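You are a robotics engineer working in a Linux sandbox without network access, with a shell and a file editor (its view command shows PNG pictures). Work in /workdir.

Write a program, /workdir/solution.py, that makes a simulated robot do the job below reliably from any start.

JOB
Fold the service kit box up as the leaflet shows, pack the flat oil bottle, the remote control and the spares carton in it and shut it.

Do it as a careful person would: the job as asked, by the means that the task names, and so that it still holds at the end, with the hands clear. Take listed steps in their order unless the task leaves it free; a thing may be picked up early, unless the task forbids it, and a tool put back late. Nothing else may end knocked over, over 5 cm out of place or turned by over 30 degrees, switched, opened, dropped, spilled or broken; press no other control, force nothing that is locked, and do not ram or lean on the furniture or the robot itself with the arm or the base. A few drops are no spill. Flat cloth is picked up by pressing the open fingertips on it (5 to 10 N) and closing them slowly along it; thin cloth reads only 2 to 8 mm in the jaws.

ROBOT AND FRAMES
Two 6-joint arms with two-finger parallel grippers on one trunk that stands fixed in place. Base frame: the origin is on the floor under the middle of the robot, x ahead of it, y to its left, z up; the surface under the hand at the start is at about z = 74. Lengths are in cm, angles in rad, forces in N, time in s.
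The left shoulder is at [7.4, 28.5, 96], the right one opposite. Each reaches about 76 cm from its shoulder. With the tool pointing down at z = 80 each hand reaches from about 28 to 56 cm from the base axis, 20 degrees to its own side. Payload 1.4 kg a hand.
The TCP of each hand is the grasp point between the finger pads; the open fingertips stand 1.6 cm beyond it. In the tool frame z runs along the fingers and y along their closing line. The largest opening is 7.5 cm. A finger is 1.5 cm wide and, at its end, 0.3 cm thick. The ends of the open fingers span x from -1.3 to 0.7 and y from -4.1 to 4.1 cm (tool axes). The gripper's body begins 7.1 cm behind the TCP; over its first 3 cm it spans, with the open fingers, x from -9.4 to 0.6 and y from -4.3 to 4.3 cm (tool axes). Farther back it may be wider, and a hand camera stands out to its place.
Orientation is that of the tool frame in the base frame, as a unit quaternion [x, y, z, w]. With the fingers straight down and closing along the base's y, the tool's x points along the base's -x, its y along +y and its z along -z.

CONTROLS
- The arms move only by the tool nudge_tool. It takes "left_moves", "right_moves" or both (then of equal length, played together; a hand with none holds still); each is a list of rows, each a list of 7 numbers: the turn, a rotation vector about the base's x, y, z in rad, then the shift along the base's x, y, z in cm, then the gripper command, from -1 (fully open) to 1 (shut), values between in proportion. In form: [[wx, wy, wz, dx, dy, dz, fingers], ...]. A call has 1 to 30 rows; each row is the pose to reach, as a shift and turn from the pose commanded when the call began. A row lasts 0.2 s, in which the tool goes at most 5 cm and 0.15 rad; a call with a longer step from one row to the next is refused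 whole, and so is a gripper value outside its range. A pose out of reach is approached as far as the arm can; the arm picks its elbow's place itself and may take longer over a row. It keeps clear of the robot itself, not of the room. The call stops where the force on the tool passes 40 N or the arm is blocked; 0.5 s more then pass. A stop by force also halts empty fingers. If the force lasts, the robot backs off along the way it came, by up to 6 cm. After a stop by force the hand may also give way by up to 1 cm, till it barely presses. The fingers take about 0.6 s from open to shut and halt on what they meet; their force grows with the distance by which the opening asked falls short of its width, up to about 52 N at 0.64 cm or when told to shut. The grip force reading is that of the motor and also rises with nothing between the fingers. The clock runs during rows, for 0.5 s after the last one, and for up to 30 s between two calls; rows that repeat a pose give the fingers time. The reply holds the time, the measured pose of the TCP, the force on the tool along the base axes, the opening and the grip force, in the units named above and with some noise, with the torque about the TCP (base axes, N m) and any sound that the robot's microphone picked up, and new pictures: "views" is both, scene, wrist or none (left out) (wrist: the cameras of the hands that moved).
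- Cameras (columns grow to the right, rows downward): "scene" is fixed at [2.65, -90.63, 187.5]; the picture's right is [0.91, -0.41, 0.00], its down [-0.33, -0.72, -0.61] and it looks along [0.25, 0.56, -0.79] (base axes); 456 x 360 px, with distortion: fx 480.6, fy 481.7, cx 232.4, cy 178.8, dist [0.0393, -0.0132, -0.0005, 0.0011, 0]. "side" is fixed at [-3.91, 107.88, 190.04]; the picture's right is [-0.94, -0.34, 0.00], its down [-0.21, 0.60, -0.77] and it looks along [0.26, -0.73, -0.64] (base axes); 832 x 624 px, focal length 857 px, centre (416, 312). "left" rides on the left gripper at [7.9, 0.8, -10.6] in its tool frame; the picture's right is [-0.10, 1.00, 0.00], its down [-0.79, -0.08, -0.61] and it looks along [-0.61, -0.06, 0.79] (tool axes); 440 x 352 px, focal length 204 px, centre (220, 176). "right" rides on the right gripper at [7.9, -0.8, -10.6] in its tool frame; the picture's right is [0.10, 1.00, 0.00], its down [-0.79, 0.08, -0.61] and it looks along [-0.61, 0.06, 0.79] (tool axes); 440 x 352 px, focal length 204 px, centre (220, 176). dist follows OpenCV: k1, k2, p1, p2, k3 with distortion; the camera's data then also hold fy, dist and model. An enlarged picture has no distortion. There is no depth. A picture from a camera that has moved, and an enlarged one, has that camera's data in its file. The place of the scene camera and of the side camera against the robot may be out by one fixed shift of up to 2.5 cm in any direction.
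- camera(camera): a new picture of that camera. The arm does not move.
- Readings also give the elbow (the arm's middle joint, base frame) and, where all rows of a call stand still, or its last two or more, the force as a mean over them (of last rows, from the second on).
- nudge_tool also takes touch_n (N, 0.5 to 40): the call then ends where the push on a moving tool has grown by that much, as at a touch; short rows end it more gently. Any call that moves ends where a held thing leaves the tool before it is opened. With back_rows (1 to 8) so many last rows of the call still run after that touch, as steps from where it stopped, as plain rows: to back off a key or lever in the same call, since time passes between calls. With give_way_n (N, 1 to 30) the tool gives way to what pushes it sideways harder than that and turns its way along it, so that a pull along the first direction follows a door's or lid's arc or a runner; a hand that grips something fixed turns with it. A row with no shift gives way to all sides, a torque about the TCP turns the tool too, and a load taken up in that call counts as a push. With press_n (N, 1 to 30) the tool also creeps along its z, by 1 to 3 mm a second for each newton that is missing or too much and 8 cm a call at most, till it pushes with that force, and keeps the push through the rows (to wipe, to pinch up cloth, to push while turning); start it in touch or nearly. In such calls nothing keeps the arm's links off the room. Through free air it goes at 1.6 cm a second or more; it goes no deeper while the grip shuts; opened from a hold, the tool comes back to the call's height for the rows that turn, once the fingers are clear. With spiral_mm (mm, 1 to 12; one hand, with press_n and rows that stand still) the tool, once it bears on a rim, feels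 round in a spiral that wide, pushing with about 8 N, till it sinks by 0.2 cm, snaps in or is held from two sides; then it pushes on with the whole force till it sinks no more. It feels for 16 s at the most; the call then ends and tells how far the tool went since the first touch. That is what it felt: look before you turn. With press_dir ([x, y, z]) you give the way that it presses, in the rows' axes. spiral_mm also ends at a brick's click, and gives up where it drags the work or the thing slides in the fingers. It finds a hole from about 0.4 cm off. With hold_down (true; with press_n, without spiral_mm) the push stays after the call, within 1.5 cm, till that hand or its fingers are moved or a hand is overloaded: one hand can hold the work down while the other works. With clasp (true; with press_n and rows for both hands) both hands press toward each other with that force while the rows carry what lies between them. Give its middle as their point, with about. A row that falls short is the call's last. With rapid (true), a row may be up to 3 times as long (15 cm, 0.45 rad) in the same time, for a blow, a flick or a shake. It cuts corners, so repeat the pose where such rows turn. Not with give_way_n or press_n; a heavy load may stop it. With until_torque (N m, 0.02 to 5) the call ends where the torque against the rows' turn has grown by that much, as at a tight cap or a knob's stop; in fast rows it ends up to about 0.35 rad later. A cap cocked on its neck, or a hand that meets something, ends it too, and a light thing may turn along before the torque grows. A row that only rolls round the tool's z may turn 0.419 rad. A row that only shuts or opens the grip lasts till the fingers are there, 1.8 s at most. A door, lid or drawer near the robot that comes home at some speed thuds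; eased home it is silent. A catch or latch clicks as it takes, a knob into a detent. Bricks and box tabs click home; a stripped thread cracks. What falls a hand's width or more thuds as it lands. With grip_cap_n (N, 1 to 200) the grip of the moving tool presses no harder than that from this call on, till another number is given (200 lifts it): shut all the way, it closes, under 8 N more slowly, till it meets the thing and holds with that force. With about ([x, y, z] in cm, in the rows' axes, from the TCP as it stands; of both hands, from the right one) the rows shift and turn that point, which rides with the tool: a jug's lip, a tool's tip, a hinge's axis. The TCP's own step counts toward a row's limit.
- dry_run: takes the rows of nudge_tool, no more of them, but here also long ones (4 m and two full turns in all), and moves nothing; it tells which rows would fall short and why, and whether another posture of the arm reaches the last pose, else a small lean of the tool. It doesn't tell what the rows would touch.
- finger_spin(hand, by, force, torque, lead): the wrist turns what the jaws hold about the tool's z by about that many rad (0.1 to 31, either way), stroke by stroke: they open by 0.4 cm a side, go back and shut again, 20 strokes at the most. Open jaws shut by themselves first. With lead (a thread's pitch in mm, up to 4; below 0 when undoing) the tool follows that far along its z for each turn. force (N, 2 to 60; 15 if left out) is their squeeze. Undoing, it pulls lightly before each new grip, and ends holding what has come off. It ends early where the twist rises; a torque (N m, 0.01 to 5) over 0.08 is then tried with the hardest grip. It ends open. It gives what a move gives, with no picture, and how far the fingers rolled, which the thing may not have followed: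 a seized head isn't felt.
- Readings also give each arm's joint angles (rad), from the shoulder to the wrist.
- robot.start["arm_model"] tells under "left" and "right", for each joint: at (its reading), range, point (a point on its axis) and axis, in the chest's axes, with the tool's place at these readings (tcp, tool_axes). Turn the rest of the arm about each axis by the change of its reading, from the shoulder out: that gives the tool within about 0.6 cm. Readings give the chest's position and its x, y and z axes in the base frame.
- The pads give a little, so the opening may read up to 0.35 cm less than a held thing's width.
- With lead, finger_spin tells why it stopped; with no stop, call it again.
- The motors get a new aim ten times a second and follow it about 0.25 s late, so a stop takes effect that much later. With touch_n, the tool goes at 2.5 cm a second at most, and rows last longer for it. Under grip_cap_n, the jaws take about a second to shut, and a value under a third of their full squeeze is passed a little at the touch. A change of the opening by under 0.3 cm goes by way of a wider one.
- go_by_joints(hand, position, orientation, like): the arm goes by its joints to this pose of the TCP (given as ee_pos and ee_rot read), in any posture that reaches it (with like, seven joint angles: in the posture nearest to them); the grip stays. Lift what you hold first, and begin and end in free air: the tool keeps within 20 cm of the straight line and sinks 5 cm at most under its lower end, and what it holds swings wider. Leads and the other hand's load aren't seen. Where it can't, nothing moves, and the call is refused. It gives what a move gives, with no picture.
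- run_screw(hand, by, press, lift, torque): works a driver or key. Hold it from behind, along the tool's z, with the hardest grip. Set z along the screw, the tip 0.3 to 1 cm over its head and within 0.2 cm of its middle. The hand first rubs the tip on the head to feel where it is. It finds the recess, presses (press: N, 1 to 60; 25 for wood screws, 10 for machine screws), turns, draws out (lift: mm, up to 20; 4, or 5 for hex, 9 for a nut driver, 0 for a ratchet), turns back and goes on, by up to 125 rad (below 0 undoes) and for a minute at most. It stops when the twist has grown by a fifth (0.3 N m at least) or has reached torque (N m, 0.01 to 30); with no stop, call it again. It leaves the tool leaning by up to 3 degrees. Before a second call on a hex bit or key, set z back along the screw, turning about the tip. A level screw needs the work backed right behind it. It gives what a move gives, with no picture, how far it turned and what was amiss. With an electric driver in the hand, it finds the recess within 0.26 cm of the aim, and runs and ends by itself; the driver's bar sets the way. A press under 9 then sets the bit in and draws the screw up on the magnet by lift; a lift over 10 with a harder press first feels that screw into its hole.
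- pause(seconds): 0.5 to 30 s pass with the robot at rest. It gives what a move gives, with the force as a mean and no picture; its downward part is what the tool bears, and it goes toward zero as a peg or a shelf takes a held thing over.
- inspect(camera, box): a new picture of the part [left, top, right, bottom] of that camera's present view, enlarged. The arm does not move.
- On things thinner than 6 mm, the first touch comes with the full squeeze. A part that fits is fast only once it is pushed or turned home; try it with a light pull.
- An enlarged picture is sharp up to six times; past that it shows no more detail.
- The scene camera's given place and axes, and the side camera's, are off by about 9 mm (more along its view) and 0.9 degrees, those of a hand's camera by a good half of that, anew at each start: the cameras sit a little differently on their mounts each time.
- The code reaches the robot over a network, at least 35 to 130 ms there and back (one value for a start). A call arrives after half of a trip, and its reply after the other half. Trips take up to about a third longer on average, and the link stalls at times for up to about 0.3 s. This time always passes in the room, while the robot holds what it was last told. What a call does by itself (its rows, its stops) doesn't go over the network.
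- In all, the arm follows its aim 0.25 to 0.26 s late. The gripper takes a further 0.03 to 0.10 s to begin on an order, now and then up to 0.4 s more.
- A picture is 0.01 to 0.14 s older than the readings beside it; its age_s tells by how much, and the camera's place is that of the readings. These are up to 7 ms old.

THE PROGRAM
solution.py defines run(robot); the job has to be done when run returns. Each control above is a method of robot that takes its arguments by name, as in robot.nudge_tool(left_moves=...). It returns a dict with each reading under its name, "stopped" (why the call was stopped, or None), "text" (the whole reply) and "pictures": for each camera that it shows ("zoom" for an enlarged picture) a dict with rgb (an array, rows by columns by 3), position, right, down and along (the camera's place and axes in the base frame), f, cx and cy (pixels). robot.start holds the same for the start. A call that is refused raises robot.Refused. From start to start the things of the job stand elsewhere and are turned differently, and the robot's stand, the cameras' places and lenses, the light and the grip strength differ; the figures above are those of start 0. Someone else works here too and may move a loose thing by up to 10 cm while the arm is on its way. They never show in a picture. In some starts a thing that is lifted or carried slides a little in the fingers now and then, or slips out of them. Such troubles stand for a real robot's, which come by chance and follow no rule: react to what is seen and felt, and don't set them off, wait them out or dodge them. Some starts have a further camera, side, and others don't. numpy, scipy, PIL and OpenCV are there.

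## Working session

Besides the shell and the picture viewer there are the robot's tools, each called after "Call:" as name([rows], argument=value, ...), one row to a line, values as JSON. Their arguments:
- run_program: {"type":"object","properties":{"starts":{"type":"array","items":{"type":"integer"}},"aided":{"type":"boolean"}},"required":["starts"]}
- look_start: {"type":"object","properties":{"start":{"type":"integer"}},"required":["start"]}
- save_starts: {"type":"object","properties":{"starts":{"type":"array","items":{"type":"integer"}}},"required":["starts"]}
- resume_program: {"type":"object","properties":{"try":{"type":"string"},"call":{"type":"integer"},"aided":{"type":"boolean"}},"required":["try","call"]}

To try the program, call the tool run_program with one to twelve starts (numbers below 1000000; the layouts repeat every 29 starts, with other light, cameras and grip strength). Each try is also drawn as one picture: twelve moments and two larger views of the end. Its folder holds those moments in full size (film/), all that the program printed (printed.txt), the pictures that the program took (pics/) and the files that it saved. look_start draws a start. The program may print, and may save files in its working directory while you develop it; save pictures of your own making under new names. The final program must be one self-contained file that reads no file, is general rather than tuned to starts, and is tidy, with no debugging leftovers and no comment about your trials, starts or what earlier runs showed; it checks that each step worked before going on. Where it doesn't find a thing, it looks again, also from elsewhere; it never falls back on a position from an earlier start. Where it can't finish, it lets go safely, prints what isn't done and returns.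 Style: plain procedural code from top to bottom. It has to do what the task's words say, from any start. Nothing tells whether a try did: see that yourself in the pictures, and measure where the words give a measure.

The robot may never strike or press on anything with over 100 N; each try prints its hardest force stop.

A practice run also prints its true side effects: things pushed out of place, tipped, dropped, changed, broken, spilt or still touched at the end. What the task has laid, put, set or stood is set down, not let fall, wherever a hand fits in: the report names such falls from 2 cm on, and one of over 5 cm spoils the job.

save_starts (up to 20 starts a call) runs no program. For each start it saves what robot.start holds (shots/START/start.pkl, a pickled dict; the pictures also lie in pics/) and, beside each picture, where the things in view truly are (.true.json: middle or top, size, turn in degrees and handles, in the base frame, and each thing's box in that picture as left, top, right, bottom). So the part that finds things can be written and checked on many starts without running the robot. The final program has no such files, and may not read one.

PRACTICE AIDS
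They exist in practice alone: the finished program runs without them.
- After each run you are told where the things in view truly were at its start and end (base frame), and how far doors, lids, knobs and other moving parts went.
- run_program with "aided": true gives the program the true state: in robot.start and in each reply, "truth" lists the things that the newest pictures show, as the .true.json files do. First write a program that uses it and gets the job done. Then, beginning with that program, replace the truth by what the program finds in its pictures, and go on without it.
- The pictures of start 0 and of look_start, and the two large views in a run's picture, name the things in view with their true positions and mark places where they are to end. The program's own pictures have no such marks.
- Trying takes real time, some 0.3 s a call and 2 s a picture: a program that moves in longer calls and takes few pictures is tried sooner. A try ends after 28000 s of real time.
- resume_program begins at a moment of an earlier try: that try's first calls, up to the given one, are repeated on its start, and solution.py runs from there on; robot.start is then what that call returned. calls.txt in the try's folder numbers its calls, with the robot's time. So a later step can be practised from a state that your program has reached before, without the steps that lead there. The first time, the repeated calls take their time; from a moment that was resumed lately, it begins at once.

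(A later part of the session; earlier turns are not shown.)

```bash
cd /workdir; ls; ls dev; wc -l dev/p*.py dev/d0.py; cat dev/p1_arm.py
```

```text
dev
pics
runs
shots
solution.py
start0
tmp
base.py
build.py
cal1.py
cal2.py
d0.py
e1.py
e10.py
e11.py
e12.py
e13.py
e14.py
e15.py
e16.py
e17.py
e18.py
e19.py
e2.py
e20.py
e21.py
e22.py
e23.py
e24.py
e25.py
e26.py
e27.py
e28.py
e29.py
e3.py
e4.py
e5.py
e6.py
e7.py
e8.py
e9.py
est16.txt
fr1.py
kin.py
lay.py
lg.py
map1.py
mk.sh
mock.py
mont.py
outl.py
p1_arm.py
p2_see.py
p3_setup.py
p4_fold.py
prof.py
sc.py
sc2.py
sc3.py
t_cal.py
tips.py
top.py
  243 dev/p1_arm.py
  233 dev/p2_see.py
  260 dev/p3_setup.py
  218 dev/p4_fold.py
   12 dev/prof.py
   96 dev/d0.py
 1062 total
"""Fold the service kit box, pack it and shut it."""
import itertools

import cv2
import numpy as np
from scipy.ndimage import map_coordinates
from scipy.spatial.distance import cdist
from scipy.spatial.transform import Rotation

HANDS = ('left', 'right')
OTHER = {'left': 'right', 'right': 'left'}
X, Y, Z = np.eye(3)
DEG = np.pi / 180

# Everything the program has learnt so far in this run.
S = {}


class Trouble(Exception):
    """A step that could not be finished."""


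# ---------------------------------------------------------------- geometry

def vec(*v):
    return np.array(v, float)


def unit(v):
    return np.asarray(v, float) / np.linalg.norm(v)


def turn(axis, angle=1.0):
    """Rotation matrix of the rotation vector axis * angle."""
    return cv2.Rodrigues(np.asarray(axis, float) * angle)[0]


def rotvec(R):
    return Rotation.from_matrix(R).as_rotvec()


def cross(a, b):
    """Cross product of two vectors, or of two lists of them."""
    return a[..., [1, 2, 0]] * b[..., [2, 0, 1]] - a[..., [2, 0, 1]] * b[..., [1, 2, 0]]


def tool_axes(along, closing):
    """Tool orientation from the way the fingers point and their closing line."""
    z = unit(along)
    y = unit(closing - z * np.dot(closing, z))
    return np.column_stack([cross(y, z), y, z])


# ---------------------------------------------------------------- the arms

SHOULDER = {'left': vec(6, 30, 96), 'right': vec(6, -30, 96)}
UPPER, FORE, CRANK, WRIST = 26.4, 25.22, 0.2402, 7.4
HAND = vec(4.45, 0, 16.63)
LOW = vec(-2.58, -1.53, 0.04, -1.53, 0.04, -2.05)
HIGH = vec(2.58, 2.05, 3.05, 1.53, 3.10, 2.05)
FRICTION = vec(4, 13, 9, 6, 6, 6) / 1000     # rad by which a joint trails its command
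BACKLASH = 0.0022                            # rad by which a link trails its motor
SAG = vec(0, 0.5, 2, 3, 2, 0) / 1000           # rad per N m between motor and link
STIFF = vec(80, 80, 80, 10, 10, 10)          # N m per rad
TIP = 1.6
OPEN = 7.5


def chain(hand, q):
    """TCP, tool axes, and a point and the axis of each joint."""
    R1 = turn(Z, q[0])
    p2 = SHOULDER[hand] + 2 * R1[:, 0]
    lean = lambda a: R1[:, 0] * np.sin(a) + Z * np.cos(a)
    p3 = p2 + UPPER * lean(q[1])
    p4 = p3 + FORE * lean(q[1] + q[2] - CRANK)
    R4 = R1 @ turn(Y, q[1] + q[2] + q[3])
    p5 = p4 + WRIST * R4[:, 2]
    R = R4 @ turn(X, q[4] - np.pi / 2) @ turn(Z, q[5])
    return (p5 + R @ HAND, R, np.array([SHOULDER[hand], p2, p3, p4, p5, p5]),
            np.array([Z, R1[:, 1], R1[:, 1], R1[:, 1], R4[:, 0], R[:, 2]]))


def solve_arm(hand, p, R):
    """Joint angles for a tool pose, and the room left to the limits (below 0: out of reach)."""
    w = p - R @ HAND - SHOULDER[hand]
    q1 = np.arctan2(w[1], w[0])
    L = turn(Z, -q1) @ R
    pitch = np.arctan2(L[0, 2], L[2, 2]) % (2 * np.pi)
    M = turn(Y, -pitch) @ L
    r, z = np.hypot(w[0], w[1]) - 2 - WRIST * np.sin(pitch), w[2] - WRIST * np.cos(pitch)
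    c = (r * r + z * z - UPPER ** 2 - FORE ** 2) / (2 * UPPER * FORE)
    bend = np.arccos(np.clip(c, -1, 1))
    q2 = np.arctan2(r, z) - np.arctan2(FORE * np.sin(bend), UPPER + FORE * np.cos(bend))
    q = vec(q1, q2, bend + CRANK, pitch - q2 - bend - CRANK,
            np.arctan2(-M[1, 2], M[2, 2]) + np.pi / 2, np.arctan2(-M[0, 1], M[0, 0]))
    return q, min((q - LOW).min(), (HIGH - q).min(), 2 * (0.98 - c))


def read_joints(hand, reply):
    """The six joint readings, both arms in the right arm's senses of turn."""
    q = np.array(reply[hand + '_joint angles'], float)[[0, 1, 3, 4, 5, 6]]
    return q if hand == 'right' else q * vec(-1, 1, 1, 1, -1, -1) + vec(0, 0, 0, 0, np.pi, 0)


def torques(hand, q, goal):
    """Joint torques (N m) of a goal's force, which acts e cm from between the fingertips along their line."""
    p, R, at, axes = chain(hand, q)
    return (cross(p + R @ vec(0, goal['e'], TIP) - at, goal['f']) * axes).sum(1) / 100


def weight_torques(hand, q):
    p, R, at, axes = chain(hand, q)
    links = [(1, (at[1] + at[2]) / 2, 14.4), (2, (at[2] + at[3]) / 2, 9.6), (3, (at[3] + at[4]) / 2, 4.6),
             (4, at[4], 3.9), (5, at[4] + 6.5 * R[:, 2], 6.9)]
    return sum((cross(c - at, -n * Z) * axes).sum(1) * (np.arange(6) <= j) for j, c, n in links) / 100


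def link_shift(hand, q, sense, goal):
    """How far the links stand from their motors' readings, apart from the fixed offsets."""
    return SAG * (weight_torques(hand, q) - torques(hand, q, goal)) - BACKLASH * sense


def link_angles(hand):
    """Present joint readings with sag and backlash, but without the fixed offsets."""
    q = read_joints(hand, S['reply'])
    return q + link_shift(hand, q, S['sense'][hand], S['goal'][hand])


def hand_pose(hand):
    """Best knowledge of where the point between the fingertips is, and of the tool's axes."""
    p, R = chain(hand, link_angles(hand) + S['est'][hand][:6])[:2]
    return p + TIP * R[:, 2], R


def call(name, **args):
    reply = getattr(S['robot'], name)(**args)
    if 'left_joint angles' in reply:
        S['reply'] = reply
    return reply


def start_arms(robot):
    S.update(robot=robot, reply=robot.start, cmd={}, goal={}, sense={}, trim={}, want={})
    for hand in HANDS:
        S['sense'][hand], S['trim'][hand] = np.zeros(6), np.zeros(6)
        S['goal'][hand] = {'f': np.zeros(3), 'w': OPEN, 'e': 0.0}
        resume_from_readings(hand)


def resume_from_readings(hand):
    reply = S['reply']
    S['cmd'][hand] = vec(*reply[hand + '_ee_pos']), Rotation.from_quat(reply[hand + '_ee_rot']).as_matrix()
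    S['want'][hand] = read_joints(hand, reply)
    S['trim'][hand] = np.zeros(6)
    S['goal'][hand]['f'] = np.zeros(3)
    S['goal'][hand]['p'], S['goal'][hand]['R'] = hand_pose(hand)


def motor_angles(hand, goal, sense):
    """Joint readings at which the fingertips are truly at the goal."""
    q, room = solve_arm(hand, goal['p'] - TIP * goal['R'][:, 2], goal['R'])
    q = q - S['est'][hand][:6]
    return q - link_shift(hand, q, sense, goal), room


def blend(a, b, share):
    out = {k: a[k] + share * (b[k] - a[k]) for k in 'pfwe'}
    out['R'] = turn(rotvec(b['R'] @ a['R'].T), share) @ a['R']
    return out


def move(step=2.0, still=1, views=None, **args):
    """Lead one or both hands through goals: dicts of the fingertips' place p, the tool's axes R,
    the opening w and the force f to push with. What a goal leaves out stays as it was."""
    ways = {h: args.pop(h) for h in HANDS if h in args}
    ways = {h: w if isinstance(w, list) else [w] for h, w in ways.items()}
    goals = {h: [S['goal'][h]] for h in ways}
    for i in range(max(map(len, ways.values()))):
        legs = {h: (goals[h][-1], {**goals[h][-1], **(w[i] if i < len(w) else {})}) for h, w in ways.items()}
        n = max(max(np.linalg.norm(b['p'] - a['p']) / step, np.linalg.norm(rotvec(b['R'] @ a['R'].T)) / 0.11,
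                    np.linalg.norm(b['f'] - a['f']) / 4, abs(b['w'] - a['w']) / 2.5) for a, b in legs.values())
        n = max(1, int(np.ceil(n - 1e-6)))
        for h, (a, b) in legs.items():
            goals[h] += [blend(a, b, (k + 1) / n) for k in range(n)]
    rows = {h: [] for h in ways}
    for h in ways:
        sense, before = S['sense'][h], motor_angles(h, goals[h][0], 0)[0]
        for goal in goals[h][1:] + goals[h][-1:] * still:
            q, room = motor_angles(h, goal, 0)
            if room < -0.02:
                raise Trouble('the %s hand cannot reach %s' % (h, np.round(goal['p'], 1)))
            sense, before = np.clip(sense + (q - before) / 0.003, -1, 1), q
            q = q + BACKLASH * sense
            aim = q + FRICTION * sense + torques(h, q, goal) / STIFF + S['trim'][h]
            rows[h].append((goal, sense, q, chain(h, np.clip(aim, LOW + vec(0, 0, 0.3, 0, 0, 0), HIGH))[:2]))
    return play(rows, views, args)


def play(rows, views, args):
    """Send the rows in calls of 30, with rows put in where a step would be too long."""
    last = {h: S['cmd'][h] for h in rows}
    fine = {h: [] for h in rows}
    for row in zip(*rows.values()):
        row = dict(zip(rows, row))
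        steps = {h: (r[3][0] - last[h][0], rotvec(r[3][1] @ last[h][1].T)) for h, r in row.items()}
        n = 1 + int(max(max(np.linalg.norm(d) / 4.9, np.linalg.norm(w) / 0.147) for d, w in steps.values()))
        for h, (d, w) in steps.items():
            fine[h] += [row[h][:3] + ((last[h][0] + d * k / n, turn(w, k / n) @ last[h][1]),) for k in range(1, n + 1)]
            last[h] = row[h][3]
    total = len(next(iter(fine.values())))
    for first in range(0, total, 30):
        more = {'views': views} if views and first + 30 >= total else {}
        for h in fine:
            p0, R0 = S['cmd'][h]
            part = fine[h][first:first + 30]
            more[h + '_moves'] = [[*rotvec(R @ R0.T).tolist(), *(p - p0).tolist(),
                                   float(np.clip(1 - 2 * goal['w'] / OPEN, -1, 1))] for goal, _, _, (p, R) in part]
            S['goal'][h], S['sense'][h], S['want'][h], S['cmd'][h] = part[-1]
        reply = call('nudge_tool', **args, **more)
        if reply['stopped']:
            for h in fine:
                resume_from_readings(h)
            break
    return reply


def miss(hand):
    """From the goal to where the fingertips are."""
    return hand_pose(hand)[0] - S['goal'][hand]['p']


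def settle(*hands, within=0.12, views=None):
    """In free air: correct the command until the fingertips are at their goal."""
    for _ in range(3):
        off = [h for h in hands if np.linalg.norm(miss(h)) > within]
        if not off:
            break
        for h in off:
            short = S['want'][h] - read_joints(h, S['reply'])
            sense = np.where(np.abs(short) > 0.002, np.sign(short), S['sense'][h])
            S['trim'][h] = np.clip(S['trim'][h] + 0.7 * short * (sense * S['sense'][h] > 0.5), -0.03, 0.03)
            S['sense'][h] = sense
        move(**{h: {} for h in off})
```

```bash
cd /workdir; cat dev/p2_see.py; cat dev/d0.py; cat dev/build.py
```

```text
# ---------------------------------------------------------------- the box

CARD = 0.3
# name: parent, a point of the crease, its axis, outline (cm, on the flat blank; y towards the lid)
PANELS = {
    'base': (None, None, None, [(-10.15, -8.15), (10.15, -8.15), (10.15, 8.15), (-10.15, 8.15)]),
    'front': ('base', (0, -8.15), -X, [(-10.35, -8.15), (-10.35, -12.97), (10.35, -12.97), (10.35, -8.15)]),
    'top': ('front', (0, -12.97), -X, [(-9.9, -12.97), (-9.9, -13.66), (9.9, -13.66), (9.9, -12.97)]),
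    'inner': ('top', (0, -13.66), -X, [(-9.9, -13.66), (-9.7, -18.3), (-7.4, -18.3), (-7.25, -18.6), (-4.1, -18.6),
                                       (-3.95, -18.3), (3.95, -18.3), (4.1, -18.6), (7.25, -18.6), (7.4, -18.3),
                                       (9.7, -18.3), (9.9, -13.66)]),
    'back': ('base', (0, 8.15), X, [(10.2, 8.15), (10.2, 12.95), (-10.2, 12.95), (-10.2, 8.15)]),
    'lid': ('back', (0, 12.95), X, [(9.75, 12.95), (9.75, 28.27), (-9.75, 28.27), (-9.75, 12.95)]),
    'flap': ('lid', (0, 28.27), X, [(9.2, 28.27), (8.05, 32.19), (-8.05, 32.19), (-9.2, 28.27)]),
}
for side, sign in (('+', 1), ('-', -1)):
    for name, parent, point, axis, outline in (
            ('side', 'base', (10.15, 0), -sign * Y, [(10.15, -7.85), (14.97, -7.85), (14.97, 7.85), (10.15, 7.85)]),
            ('ear', 'side' + side, (0, -7.82), -X,
             [(10.55, -7.82), (10.55, -13.8), (13.85, -13.8), (14.85, -12.1), (14.85, -7.82)]),
            ('rear', 'side' + side, (0, 7.82), X,
             [(14.85, 7.82), (14.85, 11.6), (13.85, 13.35), (10.55, 13.35), (10.55, 7.82)]),
            ('wing', 'lid', (9.7, 0), -sign * Y,
             [(9.7, 13.5), (10.8, 13.7), (12, 14.8), (13, 16.4), (13.75, 18), (13.75, 26), (9.7, 27.6)])):
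        PANELS[name + side] = (parent, (sign * point[0], point[1]), axis, [(sign * x, y) for x, y in outline[::sign]])
CREASES = list(PANELS)[1:]


def cut_edges():
    """Points on the cut edges of each panel, with the outward direction there."""
    outlines = {n: np.float32(p[3]) for n, p in PANELS.items()}
    found = []
    for name, outline in outlines.items():
        for a, b in zip(outline, np.roll(outline, -1, 0)):
            length = np.linalg.norm(b - a)
            out = vec(b[1] - a[1], a[0] - b[0]) / length
            for share in np.linspace(0.12, 0.88, int(length * 1.6)) if length > 1.5 else []:
                p = a + share * (b - a)
                if all(cv2.pointPolygonTest(o, tuple(p + 0.6 * out), False) < 0 for o in outlines.values()):
                    found.append((list(PANELS).index(name), *p, 0, *out, 0))
    found = np.array(found)
    return found[:, 0].astype(int), found[:, 1:4], found[:, 4:]


EDGE_PANEL, EDGE_POINT, EDGE_OUT = cut_edges()


def box_frame(est=None):
    """Middle of the base's underside, and the box's axes."""
    box = (est or S['est'])['box']
    return vec(box[0], box[1], (est or S['est'])['table'][0]), turn(Z, box[2])


def on_box(x, y, z=0.0):
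    origin, axes = box_frame()
    return origin + axes @ vec(x, y, z)


def box_dir(x, y, z=0.0):
    return box_frame()[1] @ vec(x, y, z)


def panel_frames(est):
    """For each panel the rotation and shift from the flat blank to the base frame."""
    origin, axes = box_frame(est)
    frames = {'base': (axes, origin + Z * CARD / 2)}
    for name in CREASES:
        parent, point, axis, _ = PANELS[name]
        R, t = frames[parent]
        fold = turn(axis, est[name][0])
        frames[name] = R @ fold, t + R @ (vec(*point, 0) - fold @ vec(*point, 0))
    return frames


# ---------------------------------------------------------------- seeing

FINGERTIP = vec(0.47, 3.9, 1.57)
# How far each unknown may be out before any picture is taken.
ARM_DOUBT = vec(0.012, 0.02, 0.025, 0.04, 0.04, 0.04, 0.5, 0.25, 0.5, 0.007, 0.007, 0.005)
PLAY = vec(1, 1.5, 2, 2.5, 2, 2.5) / 1000


def picture_axes(pic):
    return np.column_stack([pic['right'], pic['down'], pic['along']])


def take_view(camera, pic):
    """A picture with what is needed to place its camera."""
    view = {'camera': camera, 'rgb': pic['rgb'], 'f': vec(pic['f'], pic.get('fy', pic['f'])),
            'centre': vec(pic['cx'], pic['cy']) - 0.5, 'at': vec(*pic['position']), 'axes': picture_axes(pic)}
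    if pic.get('dist') is not None and np.any(pic['dist']):
        K = np.array([[view['f'][0], 0, view['centre'][0]], [0, view['f'][1], view['centre'][1]], [0, 0, 1]])
        view['rgb'] = cv2.undistort(np.ascontiguousarray(pic['rgb']), K, np.array(pic['dist'], float))
    if camera in HANDS:
        view['q'] = link_angles(camera)
        view['opening'] = S['reply'][camera + '_grip_width']
    return view


def look(camera):
    return take_view(camera, call('camera', camera=camera)['pictures'][camera])


def mount(hand, est):
    at, axes = S['mount'][hand]
    return at + est[hand][6:9], turn(est[hand][9:]) @ axes


def camera_pose(view, est, play=0):
    camera = view['camera']
    if camera not in HANDS:
        return view['at'] + est[camera][:3], turn(est[camera][3:]) @ view['axes']
    p, R = chain(camera, view['q'] + est[camera][:6] + play)[:2]
    at, axes = mount(camera, est)
    return p + R @ at, R @ axes


def project(view, pose, points):
    local = (points - pose[0]) @ pose[1]
    return view['f'] * local[..., :2] / np.maximum(local[..., 2:], 0.5) + view['centre']


def sample(image, pixels, **args):
    return map_coordinates(image, [pixels[..., 1], pixels[..., 0]], order=1, **args)


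def start_estimates(start):
    S['est'] = {'box': np.zeros(3), 'table': vec(74), 'scene': np.zeros(6), 'side': np.zeros(6),
                'left': np.zeros(12), 'right': np.zeros(12), **{name: np.zeros(1) for name in CREASES}}
    S['mount'] = {}
    for hand in HANDS:
        R = Rotation.from_quat(start[hand + '_ee_rot']).as_matrix()
        pic = start['pictures'][hand]
        S['mount'][hand] = R.T @ (vec(*pic['position']) - start[hand + '_ee_pos']), R.T @ picture_axes(pic)


def edge_points(est):
    """The cut edges' points on the card's inner face, a step outward and a step along, in the base frame."""
    frames = list(panel_frames(est).values())
    R, t = np.array([f[0] for f in frames])[EDGE_PANEL], np.array([f[1] for f in frames])[EDGE_PANEL]
    place = lambda v: np.einsum('nij,nj->ni', R, v)
    return place(EDGE_POINT + Z * CARD / 2) + t, place(EDGE_OUT), place(cross(Z, EDGE_OUT))


def match_edges(view, est, play, reach):
    """For each edge point, the place nearby where card gives way to something else."""
    if 'warm' not in view:
        rgb = view['rgb'].astype(np.float32)
        view['warm'] = cv2.GaussianBlur(rgb[..., 0] - rgb[..., 2], (0, 0), 0.6)
        grey = rgb.mean(2)
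        dark = (grey < 0.55 * np.median(grey[view['warm'] >= np.percentile(view['warm'], 90)])).astype(np.uint8)
        view['hidden'] = cv2.dilate(cv2.erode(dark, None, iterations=3), None, iterations=6).astype(np.float32)
    pose = camera_pose(view, est, play)
    points, out, along = edge_points(est)
    at = project(view, pose, points)
    d = project(view, pose, points + 0.1 * along) - at
    normal = np.c_[-d[:, 1], d[:, 0]] / (np.linalg.norm(d, axis=1)[:, None] + 1e-9)
    normal *= np.sign(((project(view, pose, points + 0.1 * out) - at) * normal).sum(1))[:, None]
    line = at[:, None] + normal[:, None] * np.arange(-reach - 1, reach + 1.01, 0.25)[:, None]
    warm = sample(view['warm'], line, mode='nearest')
    drop = (warm[:, :-8] - warm[:, 8:]) * (sample(view['hidden'], line, cval=1)[:, 4:-4] < 0.01)
    best, strength = drop.argmax(1), drop.max(1)
    good = (strength > max(0.35 * np.percentile(strength, 92), 6)) & (best > 0) & (best < drop.shape[1] - 1)
    return np.flatnonzero(good), line[good, best[good] + 4], normal[good]


def adjust(views, doubt, reaches, prior=None, extra=None, play_doubt=PLAY):
    """Fit the unknowns named in doubt (name: standard deviations) to the edges seen in the views.
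    Returns the new estimates, and for each view the number of edge points that agree."""
    prior = prior or S['est']
    names = list(doubt)
    scale = np.concatenate([doubt[n] for n in names] + [play_doubt] * len(views))
    cuts = np.cumsum([len(doubt[n]) for n in names])

    def unpack(x):
        parts = np.split(x * scale, cuts)
        return {**S['est'], **{n: prior[n] + d for n, d in zip(names, parts)}}, parts[-1].reshape(-1, 6)

    def errors(x, only=None):
        est, play = unpack(x)
        points = edge_points(est)[0]
        out = [((project(v, camera_pose(v, est, play[i]), points[m[0]]) - m[1]) * m[2]).sum(1)
               if only in (None, i) else now[i] for i, (v, m) in enumerate(zip(views, matches))]
        return out + [extra(est) if extra else np.zeros(0)]

    x = np.concatenate([S['est'][n] - prior[n] for n in names] + [np.zeros(6 * len(views))]) / scale
    for reach in reaches:
        est, play = unpack(x)
        matches = [match_edges(v, est, play[i], reach) for i, v in enumerate(views)]
        now = errors(x)
        e = np.concatenate(now)
        J = np.column_stack([np.concatenate(errors(x + 1e-3 * d, (k - cuts[-1]) // 6 if k >= cuts[-1] else None)) - e
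                             for k, d in enumerate(np.eye(len(x)))]) / 1e-3
        noise, edge, dx = max(0.5, reach / 5), np.arange(len(e)) < len(e) - len(now[-1]), np.zeros(len(x))
        for _ in range(6):
            weight = np.where(edge, 0.2 / (noise ** 2 + (e + J @ dx) ** 2), 1)
            dx = -np.linalg.solve(J.T @ (J * weight[:, None]) + np.eye(len(x)), J.T @ (weight * e) + x)
        x = x + dx
    return unpack(x)[0], [int((np.abs(e) < 1).sum()) for e in errors(x)[:-1]]


def find_fingertips(hand, views):
    """Pixels of the two open fingertips, from pictures with different things behind them."""
    grey = np.median([v['rgb'].astype(np.float32).mean(2) for v in views], 0)
    at, axes = S['mount'][hand]
    found = []
    for sign in (-1, 1):
        u, v = np.int32(project(views[0], (at, axes), FINGERTIP * vec(1, sign, 1)))
        patch = cv2.resize(grey[v - 16:v + 24, u - 20:u + 20], None, fx=5, fy=5, interpolation=cv2.INTER_CUBIC)
        dark = (patch < (np.percentile(patch[-40:], 15) + np.median(patch[:60])) / 2).astype(np.uint8)
        labels = cv2.connectedComponents(cv2.morphologyEx(dark, cv2.MORPH_OPEN, np.ones((7, 7))))[1]
        rows, cols = np.nonzero(labels == np.bincount(labels[-1][labels[-1] > 0], minlength=2).argmax())
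        top = rows.min()
        found.append(vec(u - 20 + (cols[rows < top + 8].mean() - 2) / 5, v - 16 + (top - 2.5) / 5))
    return np.array(found)


def calibrate(views):
    """Joint offsets, camera mounts and the blank's place from pictures of the flat blank."""
    start = dict(S['est'])
    tips = {h: find_fingertips(h, [v for v in views if v['camera'] == h]) for h in HANDS}
    lens = {v['camera']: v for v in views}

    def tip_errors(est):
        both = np.array([FINGERTIP * vec(1, -1, 1), FINGERTIP])
        return np.concatenate([(project(lens[h], mount(h, est), both) - tips[h]).ravel() / 0.4 for h in HANDS])

    doubt = {'box': vec(2, 2, 0.05), 'table': vec(0.3), 'left': ARM_DOUBT, 'right': ARM_DOUBT}
    S['est'], agree = adjust(views, doubt, (28, 22, 16, 12, 8, 5, 3, 2), start, tip_errors)
    S['tips'] = tips
    return agree

# ======== development harness
import pickle, time, traceback, base64
LOG = []
_call = call
def call(name, **args):
    r = _call(name, **args)
    S['n'] = S.get('n', 0) + 1
    rec = {k: v for k, v in r.items() if k not in ('pictures', 'text')}
    rec['pics'] = {c: {a: b for a, b in p.items() if a != 'rgb'} for c, p in (r.get('pictures') or {}).items()}
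    for c, p in (r.get('pictures') or {}).items():
        cv2.imwrite('c%03d_%s.png' % (S['n'], c), p['rgb'][:, :, ::-1])
    LOG.append((S['n'], name, args, rec, pickle.dumps({k: v for k, v in S.items() if k not in ('robot', 'reply') and not k.startswith('_')})))
    if r.get('stopped'): say('STOP', r['stopped'][:110])
    snd = [l for l in r['text'].split('\n') if l and name == 'nudge_tool' and not l.startswith(('left_', 'right_', 'chest', 'time_s')) and 'joints allow' not in l and 'stops so far' not in l and not r.get('stopped')]
    if snd: say('NOTE', snd)
    return r
def say(*a):
    with open('out.txt', 'a') as f: f.write('[%d] ' % S.get('n', 0) + ' '.join(str(np.round(x, 2)) if isinstance(x, (np.ndarray, float)) else str(x) for x in a) + '\n')
NAMES = {'left side': 'side-', 'right side': 'side+', 'left front ear': 'ear-', 'right front ear': 'ear+', 'left back ear': 'rear-', 'right back ear': 'rear+', 'front wall': 'front', 'wall top': 'top', 'inner wall': 'inner', 'back wall': 'back', 'lid': 'lid', 'lid flap': 'flap', 'left lid wing': 'wing-', 'right lid wing': 'wing+'}
def things(r):
    out = {}
    for x in r.get('truth') or []:
        n = x['name'].replace('service kit ', '').replace('box ', '')
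        out[NAMES.get(n, n)] = x
    return out
def true_box(T):
    b = T['box']; a = np.radians(b['yaw']); num = []
    for n in ('front', 'back'):
        if n in T: num.append((vec(*T[n]['pivot']) - b['centre']) * (1 if n == 'back' else -1))
    for n in ('side+', 'side-'):
        if n in T: num.append(turn(Z, np.pi / 2) @ (vec(*T[n]['pivot']) - b['centre']) * (1 if n == 'side+' else -1))
    if num:
        d = np.sum(num, 0); a2 = np.arctan2(-d[0], d[1]); a += np.clip((a2 - a + np.pi) % (2 * np.pi) - np.pi, -.009, .009)
    return vec(*b['centre'][:2], a)
def hinges(r):
    T = things(r)
    b = ' box %s %s t%s' % (T['box']['centre'], T['box']['yaw'], T['box']['tilt']) if 'box' in T else ''
    if b == S.get('_b'): b = ''
    elif b: S['_b'] = b
    return ' '.join('%s=%.0f' % (n, T[n]['now']) for n in CREASES if n in T and abs(T[n]['now']) > 0.5) + b
def show(h, tag=''):
    r = S['reply']; o, A = box_frame()
    f = lambda v, k=1: ','.join('%.*f' % (k, x) for x in v)
    say(tag, h[0].upper(), 'goal', f(A.T @ (S['goal'][h]['p'] - o)), 'miss', f(A.T @ miss(h), 2), 'F', f(A.T @ vec(*r.get(h + '_mean force', r[h + '_ft_force']))), 'w', r[h + '_grip_width'], hinges(r))
def zoom(cam='side', P=None, rad=16):
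    p = S['cams'][cam]; P = on_box(0, 0, 3) if P is None else P
    L = (P - p['position']) @ picture_axes(p); u, v = p['f'] * L[:2] / L[2] + [p['cx'], p['cy']]; s = p['f'] * rad / L[2]
    H, W = (624, 832) if cam == 'side' else (360, 456)
    return call('inspect', camera=cam, box=[int(max(0, u - s * 1.3)), int(max(0, v - s)), int(min(W, u + s * 1.3)), int(min(H, v + s))])
def peek(tag='', cam='side', P=None, rad=16):
    r = zoom(cam, P, rad); say(tag, 'peek', hinges(r)); return things(r)
def run(robot):
    np.set_printoptions(suppress=True, linewidth=200)
    try:
        if RESUME:
            S.update(pickle.loads(base64.b64decode(RESUME))); S['robot'] = robot; S['reply'] = robot.start
            for g in S['goal'].values(): g.setdefault('e', 0.0)
        else:
            pickle.dump({k: v for k, v in robot.start.items()}, open('start.pkl', 'wb'))
            S['cams'] = {c: {a: b for a, b in p.items() if a != 'rgb'} for c, p in robot.start['pictures'].items()}
        main(robot)
    except Exception:
        say(traceback.format_exc())
    finally:
        pickle.dump(LOG, open('log.pkl', 'wb'))
def tips(h, tag=''):
    r = S['reply']; o, A = box_frame(); p, R = hand_pose(h); w = r[h + '_grip_width']
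    f = lambda v, k=1: ','.join('%.*f' % (k, x) for x in v)
    t = sorted([A.T @ (p + s * w / 2 * R[:, 1] - o) for s in (1, -1)], key=lambda v: v[0] if abs((A.T @ R[:, 1])[0]) > abs((A.T @ R[:, 1])[1]) else v[1])
    z = A.T @ R[:, 2]
    say(tag, h[0].upper(), f(t[0], 2), '|', f(t[1], 2), 'tilt', f(np.degrees(np.arctan2(z[:2], -z[2])), 0), 'w', w, 'ff', r[h + '_finger_force'],
        'F', f(A.T @ vec(*r.get(h + '_mean force', r[h + '_ft_force']))), 'M', f(A.T @ vec(*r[h + '_ft_torque']), 2), hinges(r))
def best(h, p, z, y):
    return max((tool_axes(z, s * y) for s in (1, -1)), key=lambda R: room(h, dict(p=p, R=R)))
def sync(r=None):
    T = things(r or S['reply'])
    if 'box' in T:
        b = true_box(T); S['est']['box'] = S['gauge'] + b
    for n in CREASES:
        if n in T: S['est'][n] = vec(np.radians(T[n]['now']))
def deg(n): return float(np.degrees(S['est'][n][0]))
V = 'wrist'
def trace(h, tag=''):
    r = S['reply']; o, A = box_frame(); g = S['goal'][h]; R = hand_pose(h)[1]
    f = lambda v, k=1: ','.join('%.*f' % (k, x) for x in v)
    z = A.T @ R[:, 2]; want = g['p'] + g['e'] * g['R'][:, 1]
    say(tag, h[0].upper(), f(A.T @ (want - o)), 'miss', f(A.T @ (fingertip(h) - want), 2), 'tilt', f(np.degrees(np.arctan2(z[:2], -z[2])), 0), 'w', r[h + '_grip_width'], '%.0fN' % r[h + '_finger_force'],
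        'f', f(A.T @ g['f']), 'F', f(A.T @ vec(*r.get(h + '_mean force', r[h + '_ft_force']))), hinges(r))
def begin(robot):
    start_estimates(robot.start); start_arms(robot)
    tb = true_box(things(robot.start)); S['est']['box'] = tb.copy()
    for h in HANDS: pass
    say('agree', survey()); S['gauge'] = S['est']['box'] - tb; say('gauge', S['gauge'], S['est']['table'])
def base_spots(xs, ys, x0, y0, k=0.01):
    return [(k * np.hypot(x - x0, y - y0), on_box(x, y, CARD)) for x in xs for y in ys]
"""build.py exp.py [run_dir call]  -> solution.py"""
import sys,glob,pickle,base64
src=''.join(open(f).read() for f in sorted(glob.glob('/workdir/dev/p[0-9]_*.py')))+open('/workdir/dev/d0.py').read()
res='None'
if len(sys.argv)>2:
    L=pickle.load(open(sys.argv[2]+'/log.pkl','rb')); n=int(sys.argv[3])
    res=repr(base64.b64encode([l for l in L if l[0]==n][0][4]).decode())
src+='\nRESUME = '+res+'\n'+open(sys.argv[1]).read()
compile(src,'solution.py','exec')
open('/workdir/solution.py','w').write(src)
```

```bash
cd /workdir; cat dev/p3_setup.py
```

```text
# ---------------------------------------------------------------- getting about

def by_joints(hand, goal, via=5, start=None):
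    """Goals along the joint-space line from the present goal."""
    start = start or S['goal'][hand]
    ends = [solve_arm(hand, g['p'] - TIP * g['R'][:, 2], g['R'])[0] for g in (start, {**start, **goal})]
    way = []
    for share in np.linspace(0, 1, via + 1)[1:]:
        p, R = chain(hand, ends[0] + share * (ends[1] - ends[0]))[:2]
        way.append({**goal, 'p': p + TIP * R[:, 2], 'R': R})
    return way


def outward(hand, p):
    """Level direction from the shoulder to a point."""
    return unit((p - SHOULDER[hand]) * vec(1, 1, 0))


def natural(hand, p, lean=0.0, roll=0.0, swing=0.0):
    """Fingers down at p, leaning away from the shoulder and to its left, rolled about their axis."""
    out = outward(hand, p)
    left = cross(Z, out)
    return turn(left, -lean) @ turn(out, swing) @ tool_axes(-Z, left) @ turn(Z, roll)


def rest(hand):
    p = SHOULDER[hand] + vec(24, 2 if hand == 'left' else -2, -2)
    return {'p': p, 'R': natural(hand, p), 'f': np.zeros(3)}


def room(hand, goal):
    return solve_arm(hand, goal['p'] - TIP * goal['R'][:, 2], goal['R'])[1]


def viewpoint(hand, target, roll, swing, height):
    """A goal from which the hand's camera has the target a little above the fingertips in its picture."""
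    best = None
    for lean in np.arange(-0.3, 0.71, 0.1):
        p = target + height * Z
        for _ in range(3):
            R = natural(hand, p, lean, roll, swing)
            eye, sight = R @ vec(7.9, 0, -12.2), R @ vec(-0.45, 0, 0.89)
            p = target + sight * (height + eye[2]) / sight[2] - eye
        goal = {'p': p, 'R': R, 'w': OPEN}
        score = min(room(hand, goal), 0.2) * 5 - abs(lean) * 0.3
        if best is None or score > best[0]:
            best = score, goal
    return best[1]


def survey():
    """Both hands look at the flat blank from several postures."""
    views = []
    for hand in HANDS:
        move(step=4, **{OTHER[hand]: by_joints(OTHER[hand], rest(OTHER[hand]))})
        for roll, swing, height, y in ((0, 0, 18, 7), (1.2, 0.25, 11, 2), (0.2, -0.35, 9, 10), (-1.2, -0.1, 14, 7), (-0.4, 0.35, 9, 0)):
            goal = viewpoint(hand, on_box(0, y), roll, swing, height)
            if room(hand, goal) > 0.03:
                reply = move(step=4, views='wrist', **{hand: by_joints(hand, goal)})
                views.append(take_view(hand, reply['pictures'][hand]))
    agree = calibrate(views)
    for hand in HANDS:
        S['goal'][hand]['p'], S['goal'][hand]['R'] = hand_pose(hand)
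    return agree


# Corners of the gripper's body and of the camera, and balls round them, from the fingertips in tool axes.
HULL = np.array([(x, y, z) for x in (-9.4, 0.6) for y in (-4.3, 4.3) for z in (-8.7, -14)]
                + [(x, y, z) for x in (6, 10) for y in (-3, 3) for z in (-11.5, -15)])
BODY = np.array([(-2, 2, -10.5, 3), (-2, -2, -10.5, 3), (-7, 2, -10.5, 3), (-7, -2, -10.5, 3), (-4.8, 0, -14, 5.8),
                 (3, 0, -13, 1.5), (8.3, 0, -12.7, 2.5)])
FINGER = np.array([(0, 0.1, -0.3, 0.5), (-0.3, 0.2, -1.5, 0.8), (-1.3, 0.2, -1.8, 0.6), (-0.3, 0.3, -3, 0.8), (-1.4, 0.3, -3, 0.7),
                   (-2.5, 0.3, -3.2, 0.7), (-0.6, 0.7, -5, 1.1), (-2.3, 0.7, -5, 1), (-3.9, 0.7, -5, 1), (-1, 1.2, -7, 1.5),
                   (-3.5, 1.2, -7, 1.5), (-5.7, 1.2, -7, 1.5), (-7.9, 1.2, -7.3, 1.4)])


def arm_balls(hand, goal, commanded=False):
    """Middles and radii of balls that hold the arm at a goal, or at the command that gives the goal's force."""
    q = solve_arm(hand, goal['p'] - TIP * goal['R'][:, 2], goal['R'])[0]
    p, R, at, _ = chain(hand, q + torques(hand, q, goal) / STIFF if commanded else q)
    arm = [at[4]] + [at[3] + share * (at[2] - at[3]) for share in (0, 0.25, 0.5, 0.75, 1)]
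    finger = FINGER + vec(0, goal['w'] / 2, 0, 0)
    tool = np.vstack([BODY, finger, finger * vec(1, -1, 1, 1)])
    return np.vstack([p + (tool[:, :3] + TIP * Z) @ R.T, arm]), np.r_[tool[:, 3], 6.8, [6] * 5]


def card_balls(*changes):
    """Small balls all over those parts of the card that stand up, now and with the given angles changed."""
    points = [np.full((1, 3), 999.0)]
    for change in ({},) + changes:
        for name, (R, t) in panel_frames({**S['est'], **{n: vec(a * DEG) for n, a in change.items()}}).items():
            low, high = np.min(PANELS[name][3], 0), np.max(PANELS[name][3], 0)
            grid = np.meshgrid(*[np.linspace(a, b, int(b - a) + 2) for a, b in zip(low, high)], [0])
            points.append(np.reshape(grid, (3, -1)).T @ R.T + t)
    points = np.vstack(points)
    points = points[points[:, 2] > S['est']['table'][0] + 1.5]
    return points, np.full(len(points), 0.3)


def gap(a, b):
    return (cdist(a[0], b[0]) - a[1][:, None] - b[1]).min()


def swept(hand, goals):
    balls = [arm_balls(hand, goal) for goal in goals] + [arm_balls(hand, goal, True) for goal in goals if np.any(goal['f'])]
    return tuple(map(np.concatenate, zip(*balls)))


def margin(hand, goal):
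    """Room to the joint limits, the bench and the robot's own stand; above 0 the goal can be used."""
    q, left = solve_arm(hand, goal['p'] - TIP * goal['R'][:, 2], goal['R'])
    if left < 0.03:
        return left - 0.03
    p, _, at, _ = chain(hand, q)
    if np.any(goal['f']):
        aim = q + torques(hand, q, goal) / STIFF
        left = min(left, (aim - LOW).min(), (HIGH - aim).min(), (12 - np.linalg.norm(chain(hand, aim)[0] - p)) / 10)
    hull = goal['p'] + HULL @ goal['R'].T
    points, radius = np.vstack([hull, at[3:5]]), np.r_[np.full(len(hull), 1.5), 5.5, 5.5]
    stand = np.maximum.reduce([points[:, 0] - 15, points[:, 2] - 89.3, np.abs(points[:, 1]) - 42]) - radius
    return min(left - 0.03, stand.min() / 20, (hull[:, 2].min() - S['est']['table'][0] - 1) / 20)


def ranked(hand, way, options, cost):
    """The options whose way(hand, *option) the hand can follow, as (merit, option, goals), best first."""
    found = []
    for option in itertools.product(*options):
        goals, least = way(hand, *option), 0.2
        for goal in goals:
            least = min(least, margin(hand, goal))
            if least < 0:
                break
        else:
            found.append((least - cost(hand, *option), option, goals))
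    return sorted(found, key=lambda f: -f[0])


def choose(way, options, cost, hands=HANDS):
    """The hand and the options that suit a way best."""
    found = [(f[0], hand, f[1]) for hand in hands for f in ranked(hand, way, options, cost)[:1]]
    if not found:
        raise Trouble('no hand can reach the work')
    return max(found)[1:]


def aim(tip, R, w=0.0, finger=0, f=(0, 0, 0)):
    """The goal that puts one fingertip (1 or -1; 0 for their middle) at tip."""
    return {'p': tip - finger * w / 2 * R[:, 1], 'R': R, 'w': w, 'e': finger * w / 2, 'f': vec(*f)}


def above(hand, goal, height):
    """A goal raised, and leant outward as far as the arm needs for that."""
    p = goal['p'] + height * Z
    tries = [{**goal, 'p': p, 'R': turn(cross(outward(hand, p), Z), lean) @ goal['R'], 'f': np.zeros(3)}
             for lean in np.arange(0, 0.5, 0.06)]
    return next((g for g in tries if room(hand, g) > 0.04), tries[0])


def choose_pair(way, options, cost, spots, force, *changes):
    """A hand and options for the work, and the goal with which the other hand holds the card down meanwhile.
    spots lists (price, point) where it may do so."""
    def holding(hand, spot, lean, roll, swing):
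        return [aim(spots[spot][1], natural(hand, spots[spot][1], lean, roll, swing), f=-force * Z)]

    best, card = (-np.inf, None), card_balls(*changes)
    for hand in HANDS:
        works = ranked(hand, way, options, cost)[:40]
        holds = works and ranked(OTHER[hand], holding,
                                 (range(len(spots)), (-0.15, 0.05, 0.25, 0.45), np.arange(-1.6, 1.7, 0.8), (-0.25, 0, 0.25)),
                                 lambda hand, spot, lean, roll, swing: spots[spot][0] + 0.4 * (lean ** 2 + swing ** 2))
        holds = [(h[0], h[2][0], arm_balls(OTHER[hand], h[2][0])) for h in holds]
        holds = [h for h in holds if gap(h[2], card) > 1]
        for merit, option, goals in works:
            busy = swept(hand, goals + [above(hand, goals[0], 7), above(hand, goals[-1], 7)])
            for worth, hold, still in holds:
                if merit + worth <= best[0]:
                    break
                free = gap(busy, still)
                if free > 0.5 and merit + worth + min(free - 3, 0) / 30 > best[0]:
                    best = merit + worth + min(free - 3, 0) / 30, (hand, option, hold)
    if best[1] is None:
        raise Trouble('the two hands cannot reach the work together')
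    return best[1]


def joints_of(hand, goal):
    return solve_arm(hand, goal['p'] - TIP * goal['R'][:, 2], goal['R'])[0]


def route(hand, now, goal, other):
    """The best of a few ways through free air, and how clear it keeps of the other arm's balls."""
    a, b, home = joints_of(hand, now), joints_of(hand, goal), joints_of(hand, rest(hand))
    floor = min(now['p'][2], goal['p'][2]) - 1
    mix = lambda q, r, joints: np.where(np.isin(np.arange(6), joints), r, q)
    best = None
    for stops in ([], [mix(a, b, [5])], [mix(b, a, [5])], [mix(home, a, [5]), mix(home, b, [5])],
                  [mix(a, home, [1, 2, 3]), mix(b, home, [1, 2, 3])], [mix(a, home, [0]), mix(b, home, [0])]):
        way = []
        for q, r in zip([a] + stops, stops + [b]):
            for share in np.linspace(0, 1, 2 + int(np.abs((r - q) * vec(7, 7, 6, 4, 4, 3)).max()))[1:]:
                p, R = chain(hand, q + share * (r - q))[:2]
                way.append(above(hand, {**goal, 'p': p + TIP * R[:, 2], 'R': R}, max(floor - (p + TIP * R[:, 2])[2], 0)))
        way[-1] = goal
        clear = gap(swept(hand, way), other) - 9 * (min(margin(hand, g) for g in way) < -0.03)
        if best is None or clear > best[0] + 0.1:
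            best = clear, way
        if clear > 1.5:
            break
    return best


def travel(hand, goal):
    """Through free air to a goal, clear of the other arm."""
    now = {**S['goal'][hand], 'f': np.zeros(3)}
    goal = {**now, **goal}
    clear, way = route(hand, now, goal, arm_balls(OTHER[hand], S['goal'][OTHER[hand]]))
    if clear < 0: say('route', hand, clear)
    move(step=4.5, **{hand: way})
    if np.linalg.norm(miss(hand)) > 1.5:
        resume_from_readings(hand)
        move(**{hand: goal})


def withdraw(*hands):
    """The hands go back to their resting places together, keeping their rolls."""
    ways = {}
    for hand in hands or HANDS:
        p, R = chain(hand, np.r_[joints_of(hand, rest(hand))[:5], joints_of(hand, S['goal'][hand])[5]])[:2]
        if np.linalg.norm(p + TIP * R[:, 2] - S['goal'][hand]['p']) > 1:
            ways[hand] = by_joints(hand, {'p': p + TIP * R[:, 2], 'R': R, 'f': np.zeros(3)})
    if ways:
        move(step=4.5, **ways)


def fingertip(hand):
    """Where the fingertip that does the work is."""
    p, R = hand_pose(hand)
    return p + S['goal'][hand]['e'] * R[:, 1]


def push(hand, goals, most=14, gain=0.6, **args):
    """Along the goals one by one, adding to their forces what the fingertip turns out to need."""
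    more = np.zeros(3)
    for goal in goals:
        f = goal['f'] + more
        goal_now = {**goal, 'f': f * min(1, most / (np.linalg.norm(f) + 1e-9))}
        reply = move(step=0.7, **{hand: goal_now}, **args)
        if 'held thing' in (reply['stopped'] or ''):
            reply = move(step=0.7, **{hand: goal_now}, **args)
        if reply['stopped'] and 'held thing' not in reply['stopped']:
            raise Trouble('the %s hand was stopped while pushing' % hand)
        short = goal['p'] + goal['e'] * goal['R'][:, 1] - fingertip(hand)
        trace(hand)
        if np.linalg.norm(short) > 3.5:
            move(**{hand: {'f': np.zeros(3)}})
            raise Trouble('the %s hand lost its touch' % hand)
        lever = np.column_stack([torques(hand, S['want'][hand], {**goal, 'f': d}) for d in np.eye(3)])
        more = S['goal'][hand]['f'] - goal['f'] + gain * np.linalg.solve(100 * lever.T @ (lever / STIFF[:, None]), short)
```

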